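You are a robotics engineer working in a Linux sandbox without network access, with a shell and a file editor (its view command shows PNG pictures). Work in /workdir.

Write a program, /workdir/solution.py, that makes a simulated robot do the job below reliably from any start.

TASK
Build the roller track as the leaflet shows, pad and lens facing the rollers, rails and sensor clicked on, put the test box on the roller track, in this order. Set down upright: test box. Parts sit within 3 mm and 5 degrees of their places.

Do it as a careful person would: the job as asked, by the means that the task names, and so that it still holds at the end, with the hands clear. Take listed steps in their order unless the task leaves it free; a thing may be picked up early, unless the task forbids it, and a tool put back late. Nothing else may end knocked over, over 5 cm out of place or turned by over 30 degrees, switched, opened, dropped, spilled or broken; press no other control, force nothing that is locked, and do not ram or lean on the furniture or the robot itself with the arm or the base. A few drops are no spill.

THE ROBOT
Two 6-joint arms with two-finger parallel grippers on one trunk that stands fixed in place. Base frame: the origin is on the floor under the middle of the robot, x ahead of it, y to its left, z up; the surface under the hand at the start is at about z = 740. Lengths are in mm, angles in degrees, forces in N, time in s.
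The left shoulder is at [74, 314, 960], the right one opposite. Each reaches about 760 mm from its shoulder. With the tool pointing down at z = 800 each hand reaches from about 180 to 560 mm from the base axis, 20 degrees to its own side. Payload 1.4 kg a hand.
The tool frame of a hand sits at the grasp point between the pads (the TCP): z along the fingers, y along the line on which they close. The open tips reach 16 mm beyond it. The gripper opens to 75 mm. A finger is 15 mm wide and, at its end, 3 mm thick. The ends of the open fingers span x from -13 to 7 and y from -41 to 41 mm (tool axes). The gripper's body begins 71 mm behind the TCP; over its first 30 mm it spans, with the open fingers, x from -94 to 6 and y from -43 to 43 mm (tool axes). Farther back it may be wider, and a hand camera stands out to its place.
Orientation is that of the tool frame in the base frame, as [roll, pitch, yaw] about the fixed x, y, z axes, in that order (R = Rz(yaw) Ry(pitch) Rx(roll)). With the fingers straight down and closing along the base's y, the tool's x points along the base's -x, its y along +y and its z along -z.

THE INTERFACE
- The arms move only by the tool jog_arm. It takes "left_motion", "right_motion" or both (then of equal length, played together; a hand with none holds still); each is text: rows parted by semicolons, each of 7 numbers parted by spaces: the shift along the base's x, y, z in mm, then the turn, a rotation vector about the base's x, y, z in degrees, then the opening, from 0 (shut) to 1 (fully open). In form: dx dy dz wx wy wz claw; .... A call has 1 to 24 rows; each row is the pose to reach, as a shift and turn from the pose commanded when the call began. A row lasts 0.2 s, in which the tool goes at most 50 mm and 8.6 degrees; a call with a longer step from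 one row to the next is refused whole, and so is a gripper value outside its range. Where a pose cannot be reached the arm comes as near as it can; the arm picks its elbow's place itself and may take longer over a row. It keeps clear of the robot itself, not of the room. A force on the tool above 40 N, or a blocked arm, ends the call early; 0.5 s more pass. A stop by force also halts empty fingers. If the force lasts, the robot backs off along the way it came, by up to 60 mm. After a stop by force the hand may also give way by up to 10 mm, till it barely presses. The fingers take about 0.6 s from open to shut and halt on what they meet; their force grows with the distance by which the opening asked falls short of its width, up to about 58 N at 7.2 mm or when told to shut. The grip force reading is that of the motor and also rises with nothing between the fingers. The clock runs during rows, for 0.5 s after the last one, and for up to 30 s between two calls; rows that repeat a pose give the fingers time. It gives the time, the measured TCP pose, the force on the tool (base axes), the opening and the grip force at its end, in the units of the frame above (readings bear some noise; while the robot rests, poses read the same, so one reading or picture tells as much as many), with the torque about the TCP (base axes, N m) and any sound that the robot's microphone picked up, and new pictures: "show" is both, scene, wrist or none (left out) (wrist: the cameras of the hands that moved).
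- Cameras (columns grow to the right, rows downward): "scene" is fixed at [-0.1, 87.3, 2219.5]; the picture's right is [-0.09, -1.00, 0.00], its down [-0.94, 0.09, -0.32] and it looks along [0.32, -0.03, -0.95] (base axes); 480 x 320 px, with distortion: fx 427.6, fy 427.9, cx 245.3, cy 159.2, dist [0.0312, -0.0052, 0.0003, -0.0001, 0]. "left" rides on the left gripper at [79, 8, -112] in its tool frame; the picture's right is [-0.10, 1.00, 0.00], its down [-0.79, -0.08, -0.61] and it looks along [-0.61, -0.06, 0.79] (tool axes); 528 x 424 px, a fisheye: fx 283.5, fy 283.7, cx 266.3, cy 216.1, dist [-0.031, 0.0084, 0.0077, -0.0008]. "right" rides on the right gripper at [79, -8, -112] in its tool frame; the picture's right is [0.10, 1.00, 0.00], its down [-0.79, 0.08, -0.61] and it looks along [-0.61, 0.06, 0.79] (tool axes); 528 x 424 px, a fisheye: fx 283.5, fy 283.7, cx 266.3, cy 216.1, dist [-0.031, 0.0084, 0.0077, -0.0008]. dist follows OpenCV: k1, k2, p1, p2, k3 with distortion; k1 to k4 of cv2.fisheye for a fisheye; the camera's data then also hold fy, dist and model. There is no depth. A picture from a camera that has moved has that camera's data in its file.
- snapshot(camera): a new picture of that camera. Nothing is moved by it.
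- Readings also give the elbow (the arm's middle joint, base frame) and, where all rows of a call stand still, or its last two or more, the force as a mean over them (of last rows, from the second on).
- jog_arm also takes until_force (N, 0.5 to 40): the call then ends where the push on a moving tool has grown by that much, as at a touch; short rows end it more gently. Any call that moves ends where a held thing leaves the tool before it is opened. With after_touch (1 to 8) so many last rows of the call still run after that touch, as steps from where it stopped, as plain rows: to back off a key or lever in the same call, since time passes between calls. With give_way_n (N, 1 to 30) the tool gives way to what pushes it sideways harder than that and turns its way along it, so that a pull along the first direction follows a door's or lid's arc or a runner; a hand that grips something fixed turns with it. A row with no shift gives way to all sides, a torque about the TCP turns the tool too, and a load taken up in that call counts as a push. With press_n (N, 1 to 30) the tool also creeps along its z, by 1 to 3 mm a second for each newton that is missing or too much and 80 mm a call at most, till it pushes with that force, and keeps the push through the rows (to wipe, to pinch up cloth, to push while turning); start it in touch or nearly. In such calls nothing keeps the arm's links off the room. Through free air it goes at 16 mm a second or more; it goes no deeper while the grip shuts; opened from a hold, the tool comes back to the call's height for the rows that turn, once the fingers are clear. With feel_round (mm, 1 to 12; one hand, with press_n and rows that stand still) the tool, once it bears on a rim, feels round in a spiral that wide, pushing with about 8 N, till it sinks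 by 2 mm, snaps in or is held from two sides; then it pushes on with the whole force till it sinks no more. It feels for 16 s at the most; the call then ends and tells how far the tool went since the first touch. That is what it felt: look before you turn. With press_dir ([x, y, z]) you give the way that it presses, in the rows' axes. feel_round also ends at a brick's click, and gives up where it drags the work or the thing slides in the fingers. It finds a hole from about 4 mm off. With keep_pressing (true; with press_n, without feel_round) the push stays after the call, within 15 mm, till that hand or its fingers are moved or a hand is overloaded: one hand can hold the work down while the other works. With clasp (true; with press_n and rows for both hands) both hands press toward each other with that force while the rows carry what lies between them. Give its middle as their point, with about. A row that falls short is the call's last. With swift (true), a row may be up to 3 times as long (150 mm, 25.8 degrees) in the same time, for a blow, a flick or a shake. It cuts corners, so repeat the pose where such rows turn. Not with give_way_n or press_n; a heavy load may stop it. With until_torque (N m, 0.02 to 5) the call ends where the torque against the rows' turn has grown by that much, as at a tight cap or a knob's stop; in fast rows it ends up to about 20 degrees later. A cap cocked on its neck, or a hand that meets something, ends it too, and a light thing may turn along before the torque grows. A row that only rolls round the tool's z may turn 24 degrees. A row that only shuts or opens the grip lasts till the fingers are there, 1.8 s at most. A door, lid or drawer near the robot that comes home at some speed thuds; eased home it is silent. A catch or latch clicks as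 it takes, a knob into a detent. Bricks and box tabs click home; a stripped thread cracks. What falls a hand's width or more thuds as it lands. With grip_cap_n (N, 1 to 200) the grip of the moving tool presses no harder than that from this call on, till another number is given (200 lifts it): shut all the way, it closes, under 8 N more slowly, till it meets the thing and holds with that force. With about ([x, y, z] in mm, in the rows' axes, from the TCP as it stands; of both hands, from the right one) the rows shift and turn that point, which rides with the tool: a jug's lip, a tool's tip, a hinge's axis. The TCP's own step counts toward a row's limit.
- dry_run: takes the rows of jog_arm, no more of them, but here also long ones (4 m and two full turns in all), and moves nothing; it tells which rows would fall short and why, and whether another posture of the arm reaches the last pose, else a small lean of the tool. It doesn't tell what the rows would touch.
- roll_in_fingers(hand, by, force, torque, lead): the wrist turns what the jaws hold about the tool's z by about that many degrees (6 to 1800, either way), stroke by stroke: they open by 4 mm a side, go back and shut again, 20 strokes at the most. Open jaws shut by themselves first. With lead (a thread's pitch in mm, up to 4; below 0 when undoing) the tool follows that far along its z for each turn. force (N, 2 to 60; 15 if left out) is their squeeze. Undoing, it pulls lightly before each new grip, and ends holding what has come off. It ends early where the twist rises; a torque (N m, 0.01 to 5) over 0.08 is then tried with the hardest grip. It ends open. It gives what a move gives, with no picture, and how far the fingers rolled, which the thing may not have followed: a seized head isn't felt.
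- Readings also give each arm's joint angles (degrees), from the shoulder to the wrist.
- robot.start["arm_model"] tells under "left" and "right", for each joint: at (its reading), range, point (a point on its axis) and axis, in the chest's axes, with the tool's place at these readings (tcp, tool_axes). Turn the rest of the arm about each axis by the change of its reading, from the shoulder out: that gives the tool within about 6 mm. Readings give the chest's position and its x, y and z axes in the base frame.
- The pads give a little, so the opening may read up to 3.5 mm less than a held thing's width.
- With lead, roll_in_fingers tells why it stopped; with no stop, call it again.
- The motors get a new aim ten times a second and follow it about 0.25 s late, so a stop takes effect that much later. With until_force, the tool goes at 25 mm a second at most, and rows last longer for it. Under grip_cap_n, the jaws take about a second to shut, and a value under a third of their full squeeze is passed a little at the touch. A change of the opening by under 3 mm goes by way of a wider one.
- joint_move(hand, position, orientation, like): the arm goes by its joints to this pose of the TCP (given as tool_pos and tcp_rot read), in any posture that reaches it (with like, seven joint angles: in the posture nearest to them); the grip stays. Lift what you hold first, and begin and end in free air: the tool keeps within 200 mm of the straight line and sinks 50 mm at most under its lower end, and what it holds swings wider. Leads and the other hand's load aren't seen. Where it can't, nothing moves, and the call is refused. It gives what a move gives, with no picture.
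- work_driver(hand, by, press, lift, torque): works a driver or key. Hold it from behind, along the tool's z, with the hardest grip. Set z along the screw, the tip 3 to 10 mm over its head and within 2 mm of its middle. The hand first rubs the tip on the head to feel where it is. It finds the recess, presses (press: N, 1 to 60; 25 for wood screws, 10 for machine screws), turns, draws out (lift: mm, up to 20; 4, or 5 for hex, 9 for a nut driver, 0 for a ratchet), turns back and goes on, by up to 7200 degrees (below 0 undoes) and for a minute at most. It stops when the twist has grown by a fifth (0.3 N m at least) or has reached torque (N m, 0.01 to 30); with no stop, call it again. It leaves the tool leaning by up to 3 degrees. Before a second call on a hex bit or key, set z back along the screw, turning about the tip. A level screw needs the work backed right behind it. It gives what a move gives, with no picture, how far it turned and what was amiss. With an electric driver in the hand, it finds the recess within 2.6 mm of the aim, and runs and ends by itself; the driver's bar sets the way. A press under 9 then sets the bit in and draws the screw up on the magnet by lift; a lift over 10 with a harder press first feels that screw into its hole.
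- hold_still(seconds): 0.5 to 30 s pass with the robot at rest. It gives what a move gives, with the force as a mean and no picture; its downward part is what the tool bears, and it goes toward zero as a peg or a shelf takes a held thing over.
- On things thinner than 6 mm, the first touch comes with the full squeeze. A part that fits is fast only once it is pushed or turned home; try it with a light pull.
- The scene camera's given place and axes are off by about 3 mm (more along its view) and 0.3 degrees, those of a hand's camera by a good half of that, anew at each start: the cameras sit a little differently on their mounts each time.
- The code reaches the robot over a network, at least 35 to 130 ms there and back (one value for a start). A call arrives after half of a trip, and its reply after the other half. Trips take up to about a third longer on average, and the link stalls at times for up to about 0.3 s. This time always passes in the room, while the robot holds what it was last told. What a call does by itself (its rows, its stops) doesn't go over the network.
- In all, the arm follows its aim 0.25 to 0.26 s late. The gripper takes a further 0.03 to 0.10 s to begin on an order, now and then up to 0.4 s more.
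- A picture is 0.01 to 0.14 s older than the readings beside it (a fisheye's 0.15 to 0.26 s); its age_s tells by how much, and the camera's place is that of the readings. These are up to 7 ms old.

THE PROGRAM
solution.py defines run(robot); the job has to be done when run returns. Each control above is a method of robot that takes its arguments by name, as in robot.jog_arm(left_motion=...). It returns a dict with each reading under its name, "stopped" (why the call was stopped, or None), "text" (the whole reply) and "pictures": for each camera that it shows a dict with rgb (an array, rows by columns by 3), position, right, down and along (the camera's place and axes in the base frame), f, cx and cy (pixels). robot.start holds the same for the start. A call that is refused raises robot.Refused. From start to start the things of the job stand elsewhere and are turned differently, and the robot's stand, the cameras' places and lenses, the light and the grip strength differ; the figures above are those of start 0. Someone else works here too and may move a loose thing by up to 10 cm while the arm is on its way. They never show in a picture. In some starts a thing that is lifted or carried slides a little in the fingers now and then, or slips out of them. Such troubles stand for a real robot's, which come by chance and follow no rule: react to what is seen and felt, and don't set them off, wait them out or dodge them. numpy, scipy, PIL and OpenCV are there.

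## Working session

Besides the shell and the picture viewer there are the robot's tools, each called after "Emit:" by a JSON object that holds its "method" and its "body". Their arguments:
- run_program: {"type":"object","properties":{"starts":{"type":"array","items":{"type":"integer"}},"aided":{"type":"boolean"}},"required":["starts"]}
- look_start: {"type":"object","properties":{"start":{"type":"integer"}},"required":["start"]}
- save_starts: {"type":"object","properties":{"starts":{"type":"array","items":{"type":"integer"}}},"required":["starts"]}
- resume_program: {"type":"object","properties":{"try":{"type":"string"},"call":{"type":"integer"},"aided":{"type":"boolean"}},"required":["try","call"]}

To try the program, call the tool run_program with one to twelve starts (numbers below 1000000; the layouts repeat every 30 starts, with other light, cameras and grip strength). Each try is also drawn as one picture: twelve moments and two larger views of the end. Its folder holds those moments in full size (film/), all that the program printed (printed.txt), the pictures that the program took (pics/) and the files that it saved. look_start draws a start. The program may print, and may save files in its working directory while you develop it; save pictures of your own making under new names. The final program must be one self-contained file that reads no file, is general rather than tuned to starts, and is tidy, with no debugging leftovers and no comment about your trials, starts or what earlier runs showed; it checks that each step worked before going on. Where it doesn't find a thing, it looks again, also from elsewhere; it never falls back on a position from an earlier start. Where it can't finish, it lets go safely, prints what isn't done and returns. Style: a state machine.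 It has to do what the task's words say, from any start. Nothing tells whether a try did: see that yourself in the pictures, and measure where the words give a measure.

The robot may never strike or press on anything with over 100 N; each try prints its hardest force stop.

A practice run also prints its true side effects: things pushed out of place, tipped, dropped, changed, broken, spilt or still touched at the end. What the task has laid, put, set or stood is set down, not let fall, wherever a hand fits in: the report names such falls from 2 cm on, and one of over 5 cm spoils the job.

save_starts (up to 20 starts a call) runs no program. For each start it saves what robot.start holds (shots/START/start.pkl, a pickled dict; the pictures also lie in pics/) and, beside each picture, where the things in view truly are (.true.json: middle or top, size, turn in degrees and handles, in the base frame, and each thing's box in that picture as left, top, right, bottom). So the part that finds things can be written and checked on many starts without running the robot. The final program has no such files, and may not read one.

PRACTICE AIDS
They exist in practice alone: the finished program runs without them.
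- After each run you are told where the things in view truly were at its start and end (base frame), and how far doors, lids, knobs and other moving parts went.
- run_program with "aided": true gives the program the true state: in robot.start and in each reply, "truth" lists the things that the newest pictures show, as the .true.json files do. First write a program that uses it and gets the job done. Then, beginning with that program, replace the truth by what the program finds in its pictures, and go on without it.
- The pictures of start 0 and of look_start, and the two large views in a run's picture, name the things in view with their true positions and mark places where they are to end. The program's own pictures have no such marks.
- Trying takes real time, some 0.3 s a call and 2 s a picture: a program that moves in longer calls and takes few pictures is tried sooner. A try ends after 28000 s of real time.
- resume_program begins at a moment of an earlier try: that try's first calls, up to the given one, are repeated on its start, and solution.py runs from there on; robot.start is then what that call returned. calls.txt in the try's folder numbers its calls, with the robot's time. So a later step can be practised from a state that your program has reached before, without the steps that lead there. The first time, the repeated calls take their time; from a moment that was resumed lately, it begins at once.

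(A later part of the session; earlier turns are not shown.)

```bash
cd /workdir/dev; cat src/p8*
```

```text
# ---------------------------------------------------------------------------------------------
# The job
# ---------------------------------------------------------------------------------------------

HOVER = 5.0
PATIENCE = 25
LOOKOUTS = [(-220, 0), (-100, -330), (-100, 330), (-40, 0), (100, -200), (100, 200), (-220, -250), (-220, 250), (-140, -500), (-140, 500)]


class Job(Worker):
    """The state machine: each state is a method that gives the next one.

    survey -> choose -> approach -> grasp -> bring -> align -> find_seat -> push_home -> release -> verify
    -> choose ... -> review -> finish. Trouble in any state leads to recover.
    """

    def __init__(self, robot):
        super().__init__(robot)
        self.troubles, self.attempts, self.pressed = 0, 0, False
        self.sought = self.landing = self.given = None

    def run(self):
        state = self.survey
        while state and self.troubles < PATIENCE + 8:
            try:
                state = state()
            except Exception as trouble:    # besides Trouble: a refused call, or a sum that fails on an odd picture
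                log(traceback.format_exc()) if type(trouble) is not Trouble else None
                print(f'{state.__name__}: {trouble}')
                self.troubles += 1
                state = self.recover if self.troubles < PATIENCE + 5 else self.let_go
        undone = [kind.name for kind, seats in leaflet_steps() for seat in seats if not self.site.filled(seat)]
        print('Not done: ' + ', '.join(undone) if undone else 'The track is built and the test box is on it.')

    def scene(self):
        for hand in SIDE:
            self.park(hand)
        return View(self.robot.snapshot(camera='scene')['pictures']['scene'])

    def survey(self):
        """Maps all that is not built in; what the scene camera does not show is sought with the hands."""
        site, view, before = self.site, self.scene(), self.site.things
        site.things, site.cradle = [t for t in before if t.seat is not None or site.rests_in(site.frame, t)], None
        take_stock(site, view)
        middle = np.array([500, 0]) if site.frame is None else site.work_area()[0]
        places = list(middle + LOOKOUTS)
        if site.cradle is not None and any(kind.round for kind in site.missing()):
            places.insert(0, site.cradle[:2, 3])
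        for x, y in places:
            if site.missing():
                with suppress(Trouble):
                    take_stock(site, self.look_at(np.array([x, y, TABLE]), 380))
        if site.frame is None:
            print('The frame is not found.')
            return self.finish
        for hand, arm in self.arms.items():
            if not arm.sightings.places:
                self.fix_on_frame(self.look_at(site.frame[:3, 3], 320, hands=[hand]))
        return self.choose

    def choose(self):
        site = self.site
        if self.giver:
            return self.reach_over
        kind, seats = site.open_step()
        loose = [thing for thing in site.things if thing.seat is None]
        if kind is None:
            return self.review
        if self.troubles >= PATIENCE or not any(thing.kind is kind for thing in loose):
            return self.finish
        if not all(thing.sure for thing in loose):
            return self.inspect
        self.move, self.attempts = self.plan(kind, seats, loose), 0
        if self.move is None:
            print(f'There is no way to place the {kind.name}.')
            return self.finish
        self.sought = self.move.thing
        return self.approach

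    def plan(self, kind, seats, loose):
        """What has toppled is stood up first; then what is in the way is put by; then the step itself is done."""
        site = self.site
        for thing in loose:
            move = thing.kind.falls and not upright(thing.T) and plan_righting(site, thing)
            if move:
                return move
        for thing in loose:
            if thing.kind is not kind and (site.in_the_way(thing) or kind is RAIL and len(seats) == 2 and gets_hemmed_in(site, thing)):
                move, _ = plan_move(site, [thing], dict(leaflet_steps())[thing.kind][0], aside=True)
                if move:
                    return move
        seat = max(seats, key=lambda s: norm((site.frame @ s)[:2, 3] - loose[0].T[:2, 3])) if kind.round else seats[0]
        things = [thing for thing in loose if thing.kind is kind]
        return plan_move(site, [thing for thing in things if site.over_frame(thing) and not site.on_table(thing) and not kind.round] or things, seat)[0]

    def inspect(self):
        """Looks at a part from close by, to tell its front from its back, or how it has fallen."""
        thing, rays = next(thing for thing in self.site.things if not thing.sure), []
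        self.sought = thing
        while not thing.sure:
            if len(rays) == 4:
                raise Trouble(f'the front of the {thing.kind.name} is not seen')
            self.find(self.look_over(thing, 190, rays), thing)
            if len(rays) == 4 and not upright(thing.T):
                thing.sure, thing.fallen = True, False
        return self.choose

    def approach(self):
        move = self.move
        self.take_turn(move.hand)
        self.arm.claw, self.arm.clicked, self.pressed = move.opening / FULL_OPENING, False, False
        planned = move.thing.T @ move.pick
        self.travel(backed(planned, LOOK_HEIGHT))
        view = self.arm.look()
        return self.grasp if self.still_there(view, planned, True) and not self.neighbours_moved(view) else self.choose

    def still_there(self, view, planned, wide):
        """Finds the part that is to be picked up: whether the planned grasp still fits it."""
        self.find(view, self.move.thing, wide)
        return self.move.thing.sure and close(planned, self.move.thing.T @ self.move.pick, 14, 6)

    def grasp(self):
        arm, move, thing = self.arm, self.move, self.move.thing
        planned = thing.T @ move.pick
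        if not arm.reaches(planned):
            self.site.shunned[arm.hand].append(planned)
            self.troubles += 0.25
            return self.choose
        tips = carry(planned, grid([-7, 7], [-move.opening / 2, move.opening / 2], [16]))
        clearance = carry(thing.T, thing.kind.skin)[:, 2].max() + 9 - tips[:, 2].min()
        for _ in range(4):
            arm.move(backed(thing.T @ move.pick, clearance))
            if not self.still_there(arm.look(), planned, False):
                arm.move(backed(arm.true(), 40))
                return self.choose
            off = untwist(inv(backed(thing.T @ move.pick, clearance)) @ arm.true())
            log('   hover', off)
            if abs(off[1]) < 0.18 * (move.opening - move.width) and norm(off[:3]) < 5 and norm(off[3:]) < 2.5:
                break
        for attempt in range(4):
            arm.move(thing.T @ move.pick, step=12)
            log('   down', untwist(inv(thing.T @ move.pick) @ arm.true()))
            if close(thing.T @ move.pick, arm.true(), 3 + attempt, 6):
                break
        else:
            raise Trouble('the fingers are held up above the part')
        off = untwist(inv(thing.T @ move.pick) @ arm.true()) * (1, 0, 1, 0, 1, 0)
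        arm.set_opening(0, grip_cap_n=thing.kind.squeeze)
        self.check_grip()
        self.held = self.gripped = inv(move.grasp @ twist(off))
        if self.giver:
            return self.take_over
        arm.move((backed if self.site.on_table(thing) else raised)(arm.true(), LOOK_HEIGHT), step=20)
        self.check_grip()
        return self.bring if move.rest[2, 3] < TABLE + 150 else self.offer

    def offer(self):
        """Holds out a part that had toppled."""
        arm = self.arm
        self.travel(self.tool_for(0), 0.8)
        view = arm.look()
        self.check_grip()
        self.find_in_hand(view, True)
        self.move.thing.T = arm.true() @ self.held
        self.site.waiting = arm_solids(arm.hand, arm.true(), arm.opening)
        self.giver, self.given, self.held, self.arm = arm, (self.move, self.held), None, self.arms[OTHER[arm.hand]]
        return self.reach_over

    def reach_over(self):
        giver, (move, held) = self.giver, self.given
        self.attempts += 1
        if self.attempts <= 3 and self.troubles < PATIENCE:
            self.move = plan_taking(self.site, move.thing, move.thing.T, giver.hand, giver.true(), move.opening)[0]
            if self.move:
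                return self.approach
        self.park(OTHER[giver.hand])
        self.site.shunned[giver.hand].append(move.place @ move.grasp)
        self.arm, self.move, self.held, self.gripped, self.giver, self.site.waiting = giver, move, held, held, None, []
        raise Trouble(f'the other hand cannot take the {move.thing.kind.name}')

    def take_over(self):
        """Both hands hold the part: the giver lets go and clears away."""
        taker, giver, held = self.arm, self.giver, self.held
        self.giver, self.held, self.site.waiting = None, None, arm_solids(taker.hand, taker.true(), taker.opening)
        try:
            giver.set_opening(self.given[0].opening)
            giver.move(backed(giver.true(), LOOK_HEIGHT), step=20)
            self.park(giver.hand)
        finally:
            self.arm, self.held, self.site.waiting = taker, held, []
            self.move = plan_ending(self.site, self.move, held) or self.move
        return self.bring

    def bring(self):
        """Carries the part to its place. If it has slid in the fingers, the end of the move is planned anew."""
        move = self.move
        self.travel(self.tool_for(move.thing.kind.entry + 35), 0.8)
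        self.check_grip()
        self.measure(wide=True)
        if close(inv(move.grasp), self.held, 6, 4) and strain(move.hand, self.arm.reading_for(self.tool_for(0))) < 60:
            return self.align
        self.move = plan_ending(self.site, move, self.held, move.seat) or move
        return self.align if close(self.move.place, move.place, 20, 15) else self.bring

    def measure(self, wide=False):
        """Looks at the held part and at what it is to go into; gives its feet's offsets from their places."""
        site, move, view = self.site, self.move, self.arm.look()
        self.check_grip()
        self.find_in_hand(view, wide)
        if move.seat is not None or site.rests_in(site.frame, Thing(move.thing.kind, move.rest)):
            self.fix_on_frame(view, wide)
        elif move.thing.kind.round:
            before = inv(site.cradle)
            self.find_cradle(view)
            move.place, move.rest = site.cradle @ before @ move.place, site.cradle @ before @ move.rest
        part, feet = self.arm.true() @ self.held, move.thing.kind.feet
        off = (carry(part, feet) - carry(move.place, feet)) @ move.rest[:3, :3]
        log('   feet', *off, 'turn', difference(move.place, part)[3:] @ move.rest[:3, :3])
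        return off

    def tool_for(self, height):
        """The pose of the tool that has the held part at a height over its place."""
        return raised(self.move.place, height) @ inv(self.held)

    def steer(self, shift=(0, 0)):
        """Brings the held part just over its seat, or by a shift beside it, and notes the aim that lands it there."""
        arm, move, kind = self.arm, self.move, self.move.thing.kind
        aside = pose(move.rest[:3, :2] @ shift)
        for attempt in range(6):
            arm.move(aside @ self.tool_for(kind.entry + HOVER), 12)
            off = np.abs(self.measure() - (*shift, kind.entry + HOVER)).max(0)
            if (off < np.array([*kind.aim, 4]) * (1 + 0.15 * attempt)).all():
                break
        if off.max() > 7:
            raise Trouble(f'the {kind.name} does not come over its seat')
        self.landing = raised(arm.aim_for(aside @ self.tool_for(0), friction=kind is not RAIL), kind.entry) @ self.held
        arm.clicked = False

    def align(self):
        kind = self.move.thing.kind
        if self.move.seat is None and not kind.round:
            return self.set_down
        self.steer()
        return self.find_pins if kind is RAIL else self.find_post if kind is SENSOR else self.push_home

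    def rub(self, rows, size, depths, forces):
        """Wiggles the part about the pose landing, with the depth and the push going from one value to another."""
        kind = self.move.thing.kind
        k, fraction = np.arange(rows), np.linspace(0, 1, rows)
        waves = np.c_[np.sin(3 * np.pi * fraction if kind.click else 1.4 * k), np.sin(1.4 * k), np.sin(0.85 * k)]
        waves = np.vstack([waves * size * kind.wiggle, np.zeros((2, 3))])
        depth, force = (np.interp(np.r_[fraction, 1, 1], (0, 0.8), values) for values in (depths, forces))
        shifts = np.c_[waves[:, :2], -depth] @ self.move.rest[:3, :3].T
        aims = displaced(self.landing, np.c_[shifts, waves[:, 2:] * (0, 0, 1)]) @ inv(self.held)
        with suppress(Trouble):     # a blocked arm only ends the push; the look that follows tells how it went
            self.arm.play(np.array([self.arm.loaded(aim, push) for aim, push in zip(aims, force)]))

    def correct_landing(self, x=1, y=1, yaw=1):
        """Takes the error that the arm is seen to make out of landing, along the chosen axes of the seat."""
        R, error = self.move.rest[:3, :3], difference(self.arm.true() @ self.held, self.move.place)
        self.landing = displaced(self.landing, np.r_[R @ (error[:3] @ R * (x, y, 0)), 0, 0, yaw * error[5]])

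    def ease_off(self, height):
        self.arm.aim_at(raised(self.landing, height) @ inv(self.held))

    def push_home(self):
        """Lowers a part that does not click into its seat. Once its slots guide it, it only has to sit right across."""
        kind, depth = self.move.thing.kind, 0
        for attempt in range(5):
            self.rub(8, 1, (depth, kind.entry), (0, 4 if kind.round else 2))
            off = self.measure()
            height, astray = off[:, 2].max(), norm(off[:, :2].mean(0) * kind.play)
            guided = height < max(kind.entry / 2, 5)
            if guided and (attempt == 4 or height < 5 + 2 * attempt and astray < 1.3 + 0.2 * attempt):
                return self.release
            self.correct_landing(*(kind.play + (kind is BOX,) if guided else ()))
            depth = kind.entry - 8 if guided else -HOVER
            self.ease_off(-depth)
        raise Trouble(f'the {kind.name} does not go home')

    def find_pins(self):
        """Rubs a rail over its pins with a light push till it drops onto them."""
        move, entry, depth = self.move, self.move.thing.kind.entry, 0
        for _ in range(5):
            self.rub(22, 1, (depth, depth), (1, 3.5))
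            off = self.measure()
            self.correct_landing()
            if off[:, 2].min() < entry - 4 and np.abs(off[:, :2]).max() > 5:
                raise Trouble('the rail is beside its pins')
            if self.arm.clicked or off[:, 2].max() < entry - 4.5:
                return self.click_home if close(move.place, move.rest, 5, 2) else self.release
            depth = max(entry - off[:, 2].mean(), 1) if off[:, 2].min() < entry - 3 else 0
            self.ease_off(-depth or HOVER)
        raise Trouble('the rail does not find its pins')

    def find_post(self):
        """Lowers the sensor onto its post. Where it stays on top, it is tried a little to one side."""
        arm, move = self.arm, self.move
        across = np.cross((move.place @ move.grasp)[:3, 1], (0, 0, 1)) @ move.rest[:3, :2]
        for shift in (1.8, -1.8, 0, 3.3, -3.3, 0):
            arm.aim_at(raised(self.landing, -SENSOR.entry - 1) @ inv(self.held), 4)
            off = self.measure()
            if arm.clicked or off[0, 2] < 5.5 and norm(off[0, :2]) < 5:
                return self.click_home
            arm.move(raised(arm.true(), SENSOR.entry + HOVER + 2 - off[0, 2]), 8)
            self.steer(shift * across)
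        raise Trouble('the sensor does not find its post')

    def click_home(self):
        entry = self.move.thing.kind.entry
        for force in (5, 8, 12):
            if not self.arm.clicked:
                self.rub(8, 0.3, (entry, entry), (force - 4, force))
        return self.release

    def set_down(self):
        """Stands a part on the table."""
        self.arm.move(self.tool_for(12), 12)
        self.arm.aim_at(self.arm.loaded(self.arm.aim_for(self.tool_for(-2)), 3), 6)
        return self.release

    def release(self):
        arm, move = self.arm, self.move
        arm.aim_at(raised(arm.aim_for(arm.true()), -3))
        if not upright(move.thing.T):
            move.thing.doubt()
        move.thing.T, self.held = move.rest, None
        arm.set_opening(move.opening)
        arm.move(backed(arm.true(), LOOK_HEIGHT), step=20)
        return self.press_home if move.seat is not None and move.thing.kind.click and not arm.clicked else self.verify

    def press_home(self):
        """Presses with the shut fingertips on a part that is on its pins but has not clicked."""
        arm, move = self.arm, self.move
        top = carry(move.rest, (move.grasp[0, 3], 0, move.thing.kind.half[2]))
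        tool = pose(top, (move.place @ move.grasp)[:3, :3]) @ pose((0, 0, -18))
        arm.set_opening(0, grip_cap_n=10)
        for _ in range(2):
            arm.move(raised(tool, 22), 12)
            self.fix_on_frame(arm.look())
        aim = arm.aim_for(tool)
        for force in (4, 8, 12, 16, 20, 24):
            if not arm.clicked:
                with suppress(Trouble):
                    arm.aim_at(arm.loaded(aim, force), 6)
                log('   press', force, difference(tool, arm.true()))
        self.pressed = True
        arm.aim_at(aim)
        arm.move(raised(tool, 30))
        arm.claw = move.opening / FULL_OPENING
        arm.move(backed(move.place @ move.grasp, LOOK_HEIGHT))
        return self.verify

    def verify(self):
        """Looks at the part that was let go. One that is not in its place stays loose and is picked up again."""
        self.find(self.arm.look(), self.move.thing)
        return self.judge

    def judge(self):
        move, thing, kind = self.move, self.move.thing, self.move.thing.kind
        off = untwist(inv(move.rest) @ thing.T)
        height = np.abs(carry(thing.T, kind.feet) - carry(move.rest, kind.feet))[:, 2].max()
        log('seated', off)
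        if move.seat is None:
            return self.choose
        placed = height < 4 and abs(off[5]) < 4 and norm(off[:2]) < 4.5 and norm(off[:2] * kind.play) < 2.4 + 0.3 * thing.misses
        if (self.arms[move.hand].clicked or placed and self.pressed) if kind.click else placed:
            shift = np.zeros(3) if kind.click else move.rest[:3, :2] @ off[:2]
            thing.seat, thing.T = move.seat, pose(shift) @ self.site.frame @ move.seat
        else:
            print(f'The {kind.name} is not in its place.')
            thing.misses += 1
            self.troubles += 1
        return self.choose

    def recover(self):
        arm = self.arm
        if self.load() and self.gripping():
            self.attempts += 1
            arm.move(raised(arm.true(), 45 * (arm.true()[2, 3] < TABLE + 170)), 8)
            if not upright(self.move.rest):
                self.move.place = self.move.rest = self.move.start.T @ self.move.pick @ inv(self.move.grasp)
            elif self.attempts % 3 == 0 or self.troubles >= PATIENCE:
                self.move.thing.misses += 1
                self.site.shunned[arm.hand].append(self.move.place @ self.move.grasp)
                self.move = plan_ending(self.site, self.move, self.held) or self.move
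            return self.bring
        if self.move and self.move.hand == arm.hand and not arm.parked:
            self.site.shunned[arm.hand].append(self.move.thing.T @ self.move.pick)
            self.lose_load()
            with suppress(Trouble):
                arm.set_opening(max(self.move.opening, arm.opening))
                arm.move(backed(arm.true(), 50 * (arm.true()[2, 3] < TABLE + 130)))
        if self.giver:
            return self.reach_over
        return self.finish if self.troubles >= PATIENCE else self.look_again if self.sought else self.survey

    def lose_load(self):
        thing, held, self.held = self.load(), self.held, None
        if thing and thing.kind.falls:
            thing.T = self.arm.true() @ held
            thing.T[2, 3] = min(thing.T[2, 3], TABLE + thing.kind.half[2] + PLATE_TOP * self.site.over_frame(thing))
            thing.doubt()
            self.site.dropped.add(thing.kind)

    def look_again(self):
        """Seeks the part in hand at its last place from other sides, before all is mapped anew."""
        thing, rays, self.sought = self.sought, [self.arm.ray()], None
        for distance in (230, 280, 230):
            view = self.look_over(thing, distance, rays)
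            try:
                self.find(view, thing)
            except Trouble:
                if len(rays) > 2:
                    thing.doubt()
                continue
            return self.judge if self.move and self.move.thing is thing and close(self.move.rest, thing.T, 25, 25) else self.choose
        self.site.things.remove(thing)
        return self.survey

    def review(self):
        """With the hands clear, checks in the scene picture that the coloured parts are still in their places."""
        view = self.scene()
        seen, _ = fit_on_table(view, self.site.model(self.site.frame)[0], [self.site.frame])
        view.T = self.site.frame @ inv(seen) @ view.T
        for thing in self.site.things:
            if thing.kind is not ROLLER and colour_share(view, thing.kind, thing.T, self.hiders(view, [thing])) < 0.2:
                thing.seat, self.sought = None, thing
                raise Trouble(f'the {thing.kind.name} has left its place')

    def let_go(self):
        """The last resort: lowers what is held till it touches something, and opens."""
        arm = self.arm
        if self.load():
            lowest = carry(arm.true() @ self.held, self.load().kind.skin)[:, 2].min()
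            with suppress(Trouble):
                arm.aim_at(raised(arm.aim, TABLE - lowest - 10), 5, until_force=10)
            self.held = None
            arm.set_opening(self.move.opening)
            arm.move(backed(arm.true(), LOOK_HEIGHT))
        return self.finish

    def finish(self):
        for hand in SIDE:
            self.park(hand)


def run(robot):
    Job(robot).run()
```

```bash
cd /workdir/dev; cat src/p7* src/p4*
```

```text
# ---------------------------------------------------------------------------------------------
# Moving about and seeing from the hand
# ---------------------------------------------------------------------------------------------

CAMERA_TURNS = grid([0], [0], [-8, 0, 8], span(6, 0.6), span(6, 0.6), span(3, 1.5))
TABLE_SHIFTS = grid(span(20, 2.5), span(20, 2.5), span(8, 4), [0], [0], span(9, 3))
SEAT_SHIFTS = grid(span(10, 2), span(10, 2), span(14, 2), [0], [0], [0])
AIR_SHIFTS = grid(span(20, 2.5), span(20, 2.5), span(20, 2.5), [0], [0], span(4, 4))
SLIDES = grid(span(14, 2), span(1.5, 1.5), span(12, 2), [0], span(14, 2), [0])


class Worker:
    """The two arms and the map.

    arm is the one at work. held is the pose in its tool of the part that it holds, gripped that pose as it was when
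    the fingers shut or the part last slid. giver is the arm that holds a part out for the other to take.
    """

    def __init__(self, robot):
        self.robot, self.site = robot, Site()
        self.arms = {hand: Arm(robot, hand, self.site.sightings[hand]) for hand in SIDE}
        self.arm, self.move, self.held, self.gripped = self.arms['right'], None, None, None
        self.giver = None

    def load(self):
        return None if self.held is None else self.move.thing

    def travel(self, T, pace=1.0):
        arm, balls = self.arm, gripper_balls(round(max(self.arm.opening, self.arm.claw * FULL_OPENING)))
        if self.load():
            load = part_balls(self.load().kind)
            balls = np.vstack([balls, np.c_[carry(self.held, load[:, :3]), load[:, 3] + 8]])
        arm.follow(route(arm.hand, arm.aim, arm.aim_for(T), balls, self.site.obstacles(self.load())), pace)

    def park(self, hand):
        self.arm = self.arms[hand]
        if not self.arm.parked:
            self.travel(parking(hand, np.array(self.robot.start['pictures']['scene']['position'])))
            self.arm.parked = True

    def take_turn(self, hand):
        if not self.giver:
            self.park(OTHER[hand])
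        self.arm = self.arms[hand]

    def look_at(self, point, distance, **wishes):
        hand, T = viewpoint(self.site, point, distance, **wishes)
        self.take_turn(hand)
        self.travel(T)
        if self.arm.claw < 1:
            self.arm.set_opening(FULL_OPENING)
        return self.arm.look()

    def look_over(self, thing, distance, rays):
        """Looks at a part from another side than along the rays, and adds the new ray to them."""
        half = thing.kind.half
        view = self.look_at(thing.T[:3, 3] + (0, 0, half[2] * (not thing.fallen)), distance + half.max() * thing.fallen,
                            unlike=rays, length=thing.T[:3, half.argmax()] * half.max() * thing.fallen)
        rays.append(self.arm.ray())
        return view

    def hiders(self, view, but=()):
        """The shapes that may hide something else in a view, with their poses in the camera's axes."""
        return [(thing.kind.shape, inv(self.arm.mount) @ self.held if thing is self.load() else inv(view.T) @ thing.T)
                for thing in self.site.things if thing not in but]

    def surroundings(self, view, thing):
        return self.hiders(view, [thing]) + [(FRAME, inv(view.T) @ self.site.frame)]

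    def fix_on_frame(self, view, wide=True):
        """Finds the camera's true pose from the frame and what is built into it."""
        shape, inside = self.site.model(self.site.frame, self.load())
        expected = inv(view.T) @ self.site.frame
        others = self.hiders(view, inside + [t for t in self.site.things if t is not self.load() and self.site.rests_in(self.site.cradle, t)])
        starts = [expected] + (search(view, shape, expected, np.eye(4), CAMERA_TURNS, others) if wide else [])
        fit = best_fit(view, shape, starts, expected, inv(self.arm.mount), (6, 6, 6, 2, 2, 2), others)
        if not fit.good(0.5, 80):
            if wide:
                raise Trouble('the frame is not seen')
            return self.fix_on_frame(view)
        self.arm.anchor(view, self.site.frame @ inv(fit.M))

    def fit_standing(self, view, shape, guesses, others):
        """The fit of a shape that stands on the table near one of the guesses."""
        fits = []
        for T in guesses:
            expected, about = inv(view.T) @ T, inv(view.T) @ pose(T[:3, 3])
            starts = [expected] + search(view, shape, expected, about, TABLE_SHIFTS, others, 1 + 2 // len(guesses))
            fits.append(best_fit(view, shape, starts, expected, about, (20, 20, 4, 1, 1, 10), others))
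        return max(fits, key=lambda fit: fit.share)

    def find_cradle(self, view):
        site = self.site
        shape, inside = site.model(site.cradle, self.load())
        fit = self.fit_standing(view, shape, [site.cradle], self.hiders(view, inside))
        if not fit.good(0.55, 80):
            raise Trouble('the cradle is not where it was')
        T = levelled(view.T @ fit.M, site.cradle)
        self.arm.anchor(view, T @ inv(fit.M))
        for roller in inside:
            roller.T = T @ inv(site.cradle) @ roller.T
        site.cradle = T

    def find_by_colour(self, view, thing):
        return find_block(view.without(known_blocks(self.site, thing)), thing.kind, (thing.T[:2, 3], (120, 120)))

    def find_on_table(self, view, thing, wide):
        """Finds a loose part by its edges, and with wide also by its colour all around."""
        kind, others, guesses = thing.kind, self.surroundings(view, thing), [thing.T]
        if wide and upright(thing.T):
            T, score = self.find_by_colour(view, thing)
            log('   colour', round(score, 2), difference(thing.T, T)[:2], round(yaw_of(T) - yaw_of(thing.T)))
            guesses += [T @ turn(z=angle) for angle in ((0, 22.5, 45, 67.5) if kind is SENSOR else (0,))]
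        fit = self.fit_standing(view, kind.shape, guesses, others)
        if kind.front and wide and upright(thing.T):
            fit = self.tell_front(view, thing, levelled(view.T @ fit.M, thing.T), others)
        T = levelled(view.T @ fit.M, thing.T)
        if not (fit.good(0.55, 20) and colour_share(view, kind, view.T @ fit.M, others) > 0.45 and (wide or close(T, thing.T, 7, 4))):
            if wide:
                raise Trouble(f'the {kind.name} is not where it was')
            return self.find_on_table(view, thing, True)
        self.arm.anchor(view, T @ inv(fit.M))
        thing.T = facing_like(kind, T, thing.T)

    def tell_front(self, view, thing, T, others):
        """Of the fits that differ by whole sides of the part, the one that agrees with its mark."""
        kind = thing.kind
        poses = [T @ turn(z=angle) for angle in range(0, 360, 90 if kind is SENSOR else 180)]
        fits = [self.fit_standing(view, kind.shape, [T], others) for T in poses]
        ratings = [fit.share + mark_rating(view, kind, view.T @ fit.M, others)
                   + 0.3 * (thing.sure and close(T, thing.T, 20, 20)) for T, fit in zip(poses, fits)]
        log('   facing', np.array2string(np.array(ratings), precision=2))
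        thing.sure = np.diff(sorted(ratings))[-1] > 0.25
        return fits[np.argmax(ratings)]

    def find_fallen(self, view, thing):
        """Finds how a part that has slipped out has come to rest. Where the picture leaves a choice, its foot has moved least."""
        site, kind, others, options = self.site, thing.kind, self.surroundings(view, thing), []
        foot, centre = grid([-1, 1], [-1, 1], [-1]) * kind.half, np.r_[thing.T[:2, 3], TABLE + 30]
        rest, unrest = view.without(known_blocks(site, thing)), unrest_meter(kind, centre, site.obstacles(thing))
        for lie, height in product(kind.lies, (0, ROLLER_TOP)[:1 + site.over_frame(thing, 60)]):
            found, _ = find_block(rest, kind, (centre[:2], (130, 130)), raised(lie, height))
            for angle in range(0, 360, 90 if kind is SENSOR and upright(lie) else 180):
                T = displaced(found, (0, 0, 0, 0, 0, angle))
                fit = self.fit_standing(view, kind.shape, [pose((*centre[:2], T[2, 3]), T[:3, :3]), T], others)
                T = view.T @ fit.M
                if fit.good(0.5, 20) and colour_share(view, kind, T, others) > 0.4:
                    moved = norm((carry(T, foot) - carry(thing.T, foot))[:, :2]).mean()
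                    lack = max(unrest(rested(kind, T)[None])[0] - 4, 0)
                    options.append((fit.share + mark_rating(view, kind, T, others) / 2 - min(moved, 40) / 400 - lack / 50, fit.M))
                    log('   lie', T[:3, 2], T[:3, 3], '%.2f %.2f %.1f %.2f' % (fit.share, mark_rating(view, kind, T, others), lack, options[-1][0]))
        if not options:
            raise Trouble(f'the {kind.name} is not where it fell')
        best, M = max(options, key=lambda option: option[0])
        thing.T = rested(kind, view.T @ M)
        self.arm.anchor(view, thing.T @ inv(M))
        axis = 0 if kind.front and upright(thing.T) else 2
        thing.sure = not (kind.marks and any(rating > best - 0.15 and other[:3, axis] @ M[:3, axis] < 0.5 for rating, other in options))
        thing.fallen = not thing.sure

    def find_offered(self, view, thing):
        """Finds the camera's true pose from the part that the other hand holds out."""
        view.cover_gripper(inv(self.giver.true()) @ view.T, self.giver.opening)
        shape, expected = thing.kind.shape, inv(view.T) @ thing.T
        starts = [expected] + search(view, shape, expected, expected, AIR_SHIFTS)
        fit = best_fit(view, shape, starts, expected, expected, (12, 12, 12, 3, 3, 3))
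        if not (fit.good(0.55, 30) and colour_share(view, thing.kind, view.T @ fit.M) > 0.45):
            raise Trouble(f'the {thing.kind.name} is not seen in the other hand')
        self.arm.anchor(view, thing.T @ inv(fit.M))

    def find_in_holder(self, view, thing, holder):
        """Finds a part in or on the frame or the cradle; the camera's pose is known."""
        kind, (shape, inside) = thing.kind, self.site.model(holder, thing)
        others = self.hiders(view, inside + [thing]) + [(shape, inv(view.T) @ holder)]
        expected = inv(view.T) @ thing.T
        starts = [expected] + search(view, kind.shape, expected, expected, SEAT_SHIFTS, others, 2)
        fit = best_fit(view, kind.shape, starts, expected, expected, (3, 4, 3, 2, 2, 2), others, trust=0.2)
        T = view.T @ fit.M
        if not (fit.good(0.35 if kind is ROLLER else 0.5, 15) and colour_share(view, kind, T, others) > 0.4
                or kind is ROLLER and fit.good(0.62, 60)):
            raise Trouble(f'the {kind.name} is not where it should be')
        slot = min(self.site.slots(holder), key=lambda slot: norm(slot[:3, 3] - T[:3, 3]))
        off = carry(inv(slot) @ T, kind.feet)
        sunk = kind.round and np.abs(off[:, ::2]).max() < 7
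        thing.T = pose(carry(slot, (0, off[:, 1].mean(), 0)), thing.T[:3, :3]) if sunk else T

    def find(self, view, thing, wide=True):
        """Brings the pose of a part up to date."""
        site = self.site
        if self.giver:
            self.find_offered(view, thing)
        elif thing.fallen:
            with suppress(Trouble):
                self.fix_on_frame(view)
            self.find_fallen(view, thing)
        elif site.rests_in(site.cradle, thing):
            self.find_cradle(view)
            self.find_in_holder(view, thing, site.cradle)
        elif site.over_frame(thing) and not site.on_table(thing):
            self.fix_on_frame(view, wide)
            self.find_in_holder(view, thing, site.frame)
        elif site.over_frame(thing, 80) and thing.sure and self.hidden(view, thing):
            self.fix_on_frame(view, wide)
        else:
            if site.over_frame(thing, 80):
                with suppress(Trouble):
                    self.fix_on_frame(view, wide)
            self.find_on_table(view, thing, wide)

    def hidden(self, view, thing):
        return shown(view, inv(view.T) @ thing.T, thing.kind.skin, self.surroundings(view, thing))[1].mean() < 0.22

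    def neighbours_moved(self, view):
        """Follows the other loose parts near the hand, which someone may have shifted: whether any was."""
        site, moved = self.site, False
        for thing in site.things:
            if thing is not self.move.thing and site.on_table(thing) and norm(thing.T[:2, 3] - view.T[:2, 3]) < 330:
                T, score = self.find_by_colour(view, thing)
                if score > 0.45 and colour_share(view, thing.kind, thing.T) < 0.3 and norm(T[:2, 3] - thing.T[:2, 3]) > 25:
                    log('   MOVED', thing.kind.name, thing.T[:2, 3], T[:2, 3], round(score, 2))
                    thing.T, thing.sure, moved = T, not thing.kind.front, True
        return moved

    def find_in_hand(self, view, wide):
        """Brings held up to date. Without wide, a part that is too hidden is taken to sit as before."""
        kind, about = self.move.thing.kind, inv(self.arm.mount)
        expected = about @ self.gripped
        others = [(self.site.model(self.site.frame, self.move.thing)[0], inv(view.T) @ self.site.frame)]
        firm = best_fit(view, kind.shape, [about @ self.held], expected, about, (1.3, 1, 1.3, 0.5, 0.8, 0.5), others)
        starts = [firm.M] + search(view, kind.shape, expected, about, SLIDES, others, 2 if wide else 1)
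        slid = best_fit(view, kind.shape, starts, expected, about, (5, 1.5, 5, 0.5, 5, 0.5), others)
        better = slid.share > firm.share + 0.08 + 8 / (firm.count + 1)
        fit = slid if better and (slid.count > 0.7 * firm.count or not firm.good(0.45, 15)) else firm
        if fit.good(0.45, 15) and (kind is ROLLER or colour_share(view, kind, view.T @ fit.M, others) > 0.4):
            self.held = self.arm.mount @ fit.M
            self.gripped = self.held if fit is slid else self.gripped
        elif wide:
            raise Trouble(f'the {kind.name} is not seen in the hand')

    def gripping(self):
        return self.move.width - 5.5 < self.arm.opening < self.move.width + 3

    def check_grip(self):
        if not self.gripping():
            raise Trouble(f'the grip is {self.arm.opening:.1f} mm wide, not {self.move.width:.0f}')


# ---------------------------------------------------------------------------------------------
# The arms
# ---------------------------------------------------------------------------------------------

JOINT_STIFFNESS = np.array([80, 80, 80, 10, 10, 10]) * 1000 * (np.pi / 180) ** 2   # N mm per degree, per degree
JOINT_FRICTION = np.array([0.17, 0.38, 0.22, 0.25, 0.22, 0.2])     # by so much a joint stops short of its aim
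USUAL_BEND = np.array([0, 0.5, 1.0, 1.0, 0, 0])                    # by so much it truly lies beyond its reading


class Sightings:
    """Learns from camera fixes how the true tool pose differs from its reading (a Gaussian process)."""

    def __init__(self, hand):
        self.hand, self.places, self.errors, self.weights = hand, [], [], []

    def place(self, T):
        q = joints_of(self.hand, posture_of(self.hand, T))
        map_error = np.eye(6)
        map_error[:3, 3:] = np.cross(np.eye(3), T[:3, 3] - (450, 0, TABLE)).T * np.pi / 180
        return q, joint_jacobian(self.hand, q), map_error * [6, 6, 2, 0.1, 0.1, 0.5]

    @staticmethod
    def covariance(a, b):
        apart = ((a[0] - b[0]) ** 2).sum() / 2
        return (a[1] @ b[1].T * (1.0 + 0.25 * np.exp(-apart / 45 ** 2)) + a[2] @ b[2].T
                + np.diag([0.5] * 3 + [0.02] * 3) * np.exp(-apart / 12 ** 2))

    def error(self, read):
        here = self.place(read)
        return here[1] @ USUAL_BEND + sum(self.covariance(here, p) @ w for p, w in zip(self.places, self.weights))

    def add(self, read, true):
        """The newest fix holds exactly; it replaces those that were made close by."""
        here = self.place(read)
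        kept = [i for i, p in enumerate(self.places) if norm(p[0] - here[0]) > 12][-20:]
        self.places = [self.places[i] for i in kept] + [here]
        self.errors = [self.errors[i] for i in kept] + [difference(read, true) - here[1] @ USUAL_BEND]
        K = np.block([[self.covariance(a, b) for b in self.places] for a in self.places])
        noise = np.r_[([2.0] * 3 + [0.1] * 3) * len(kept), [1e-6] * 6]
        self.weights = np.linalg.solve(K + np.diag(noise), np.concatenate(self.errors)).reshape(-1, 6)


def eased(count):
    """Fractions of a way that start and end gently."""
    speed = np.minimum(np.minimum(np.arange(count), np.arange(count)[::-1]) + 0.6, 2)
    return np.cumsum(speed) / speed.sum()


def cut_up(start, aims):
    """The aims, with more poses in between wherever a step is too long for one row."""
    rows = []
    for a, b in zip([start, *aims], aims):
        way = difference(a, b)
        count = int(max(norm(way[:3]) / 49, norm(way[3:]) / 8.5)) + 1
        rows += list(displaced(a, np.outer(np.arange(1, count + 1) / count, way)))
    return np.array(rows)


class Arm:
    """read is the pose that the motors report, aim the one last commanded, true() the best guess."""

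    def __init__(self, robot, hand, sightings):
        self.robot, self.hand, self.mount = robot, hand, MOUNT[hand]
        self.sightings, self.calibrated, self.clicked, self.sag = sightings, False, False, np.zeros(6)
        self.grey = View(robot.start['pictures'][hand]).grey
        self.note(robot.start)
        self.aim, self.claw, self.parked = self.read, min(self.opening / FULL_OPENING, 1), False

    def note(self, reply):
        angles = reply[f'{self.hand}_tcp_rot']
        self.read = pose(reply[f'{self.hand}_tool_pos'], Rotation.from_euler('xyz', angles, degrees=True).as_matrix())
        self.opening = reply[f'{self.hand}_grip_width']
        return self.listen(reply)

    def listen(self, reply):
        """A part snaps as it clicks on, and pops as it comes off again."""
        for line in reply['text'].split('\n'):
            if line.startswith('heard') and ('snap' in line or 'pop' in line):
                self.clicked = line.rfind('snap') > line.rfind('pop')
        return reply

    def true(self):
        return displaced(self.read, self.sightings.error(self.read))

    def ray(self):
        return self.true()[:3, :3] @ GAZE

    def reading_for(self, T):
        read = T
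        for _ in range(3):
            read = displaced(T, -self.sightings.error(read))
        return read

    def rows(self, aims):
        return '; '.join(' '.join(f'{value:.3f}' for value in (*row, self.claw)) for row in difference(self.aim, aims))

    def aim_here(self, reply):
        """Makes the present reading the commanded pose, unless a stop has done so already."""
        self.aim = self.read
        if 'the commanded pose is now the measured one' not in reply['text']:
            self.note(self.robot.joint_move(hand=self.hand, position=list(reply[f'{self.hand}_tool_pos']),
                                            orientation=list(reply[f'{self.hand}_tcp_rot']),
                                            like=list(reply[f'{self.hand}_joint angles'])))

    def play(self, aims, **options):
        """Commands the poses one after the other."""
        aims = cut_up(self.aim, aims)
        for first in range(0, len(aims), 24):
            part = aims[first:first + 24]
            reply = self.note(self.robot.jog_arm(**{f'{self.hand}_motion': self.rows(part)}, **options))
            self.aim, self.parked = part[-1], False
            if reply['stopped'] or 'short by' in reply['text']:
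                self.aim_here(reply)
                if reply['stopped'] or not close(self.read, aims[-1], 15, 5):
                    raise Trouble(f'the {self.hand} arm stopped: {reply["stopped"] or "out of reach"}')

    def aim_at(self, aim, step=25.0, **options):
        way = difference(self.aim, aim)
        count = int(max(norm(way[:3]) / step, norm(way[3:]) / 5) + 0.7) + 1
        self.play(displaced(self.aim, eased(count)[:, None] * way), **options)

    def joints(self, T):
        return joints_of(self.hand, posture_of(self.hand, T))

    def aim_for(self, T, friction=1.0):
        """The aim at which the tool comes to rest at a true pose."""
        goal = self.joints(self.reading_for(T))
        beyond = friction * JOINT_FRICTION * np.tanh((goal - self.joints(self.read)) / 0.3)
        return tool_at(self.hand, within_limits(goal + self.sag + beyond))

    def move(self, T, step=25.0):
        """A straight move through free air to a true pose; what is left over teaches how the arm sags."""
        self.aim_at(self.aim_for(T), step)
        left_over = self.joints(self.reading_for(T)) - self.joints(self.read)
        if np.abs(left_over).max() < 2:
            self.sag = np.clip(self.sag + 0.2 * np.clip(left_over, -1, 1), -0.8, 0.8)

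    def follow(self, way, pace=1.0):
        """Plays way(fractions), a path of aims, in as few rows as the pace allows."""
        for count in range(2, 200):
            aims = np.concatenate([self.aim[None], way(eased(count))])
            steps = difference(aims[:-1], aims[1:])
            if norm(steps[:, :3]).max() < 48 * pace and norm(steps[:, 3:]).max() < 8.4 * pace:
                break
        self.play(aims[1:])

    def loaded(self, aim, force):
        """The aim at which the soft joints add a push straight down."""
        q = self.joints(aim)
        return tool_at(self.hand, within_limits(q - force * joint_jacobian(self.hand, q)[2] / JOINT_STIFFNESS))

    def set_opening(self, opening, **options):
        self.claw = float(np.clip(opening / FULL_OPENING, 0, 1))
        self.play(self.aim[None], **options)

    def reaches(self, T):
        """Whether the controller would let the tool go straight to a true pose."""
        return 'short' not in self.robot.dry_run(**{f'{self.hand}_motion': self.rows(self.aim_for(T)[None])})['text']

    def calibrate(self, view):
        """Finds from the fingers' edges how the camera sits on its mount."""
        shape, M = finger_shape(self.opening), inv(self.mount)
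        starts = search(view, shape, M, np.eye(4), grid(span(4, 1), span(4, 1), span(3, 1.5), [0], [0], [0]))
        fit = best_fit(view, shape, starts, M, np.eye(4), (1.2, 1.2, 1.0, 0.12, 0.12, 0.12))
        if fit.good(0.6):
            self.mount, self.calibrated = inv(fit.M), True

    def come_to_rest(self):
        for _ in range(4):
            before = self.read
            self.note(self.robot.hold_still(seconds=0.5))
            if close(before, self.read, 0.8, 0.2):
                break

    def look(self):
        self.come_to_rest()
        view = View(self.listen(self.robot.snapshot(camera=self.hand))['pictures'][self.hand], self.grey)
        if not self.calibrated:
            self.calibrate(view)
        view.cover_gripper(self.mount, self.opening)
        view.T = self.true() @ self.mount
        return view

    def anchor(self, view, T):
        """Takes T as the true pose of the camera in this view."""
        view.T = T
        self.sightings.add(self.read, T @ inv(self.mount))
```

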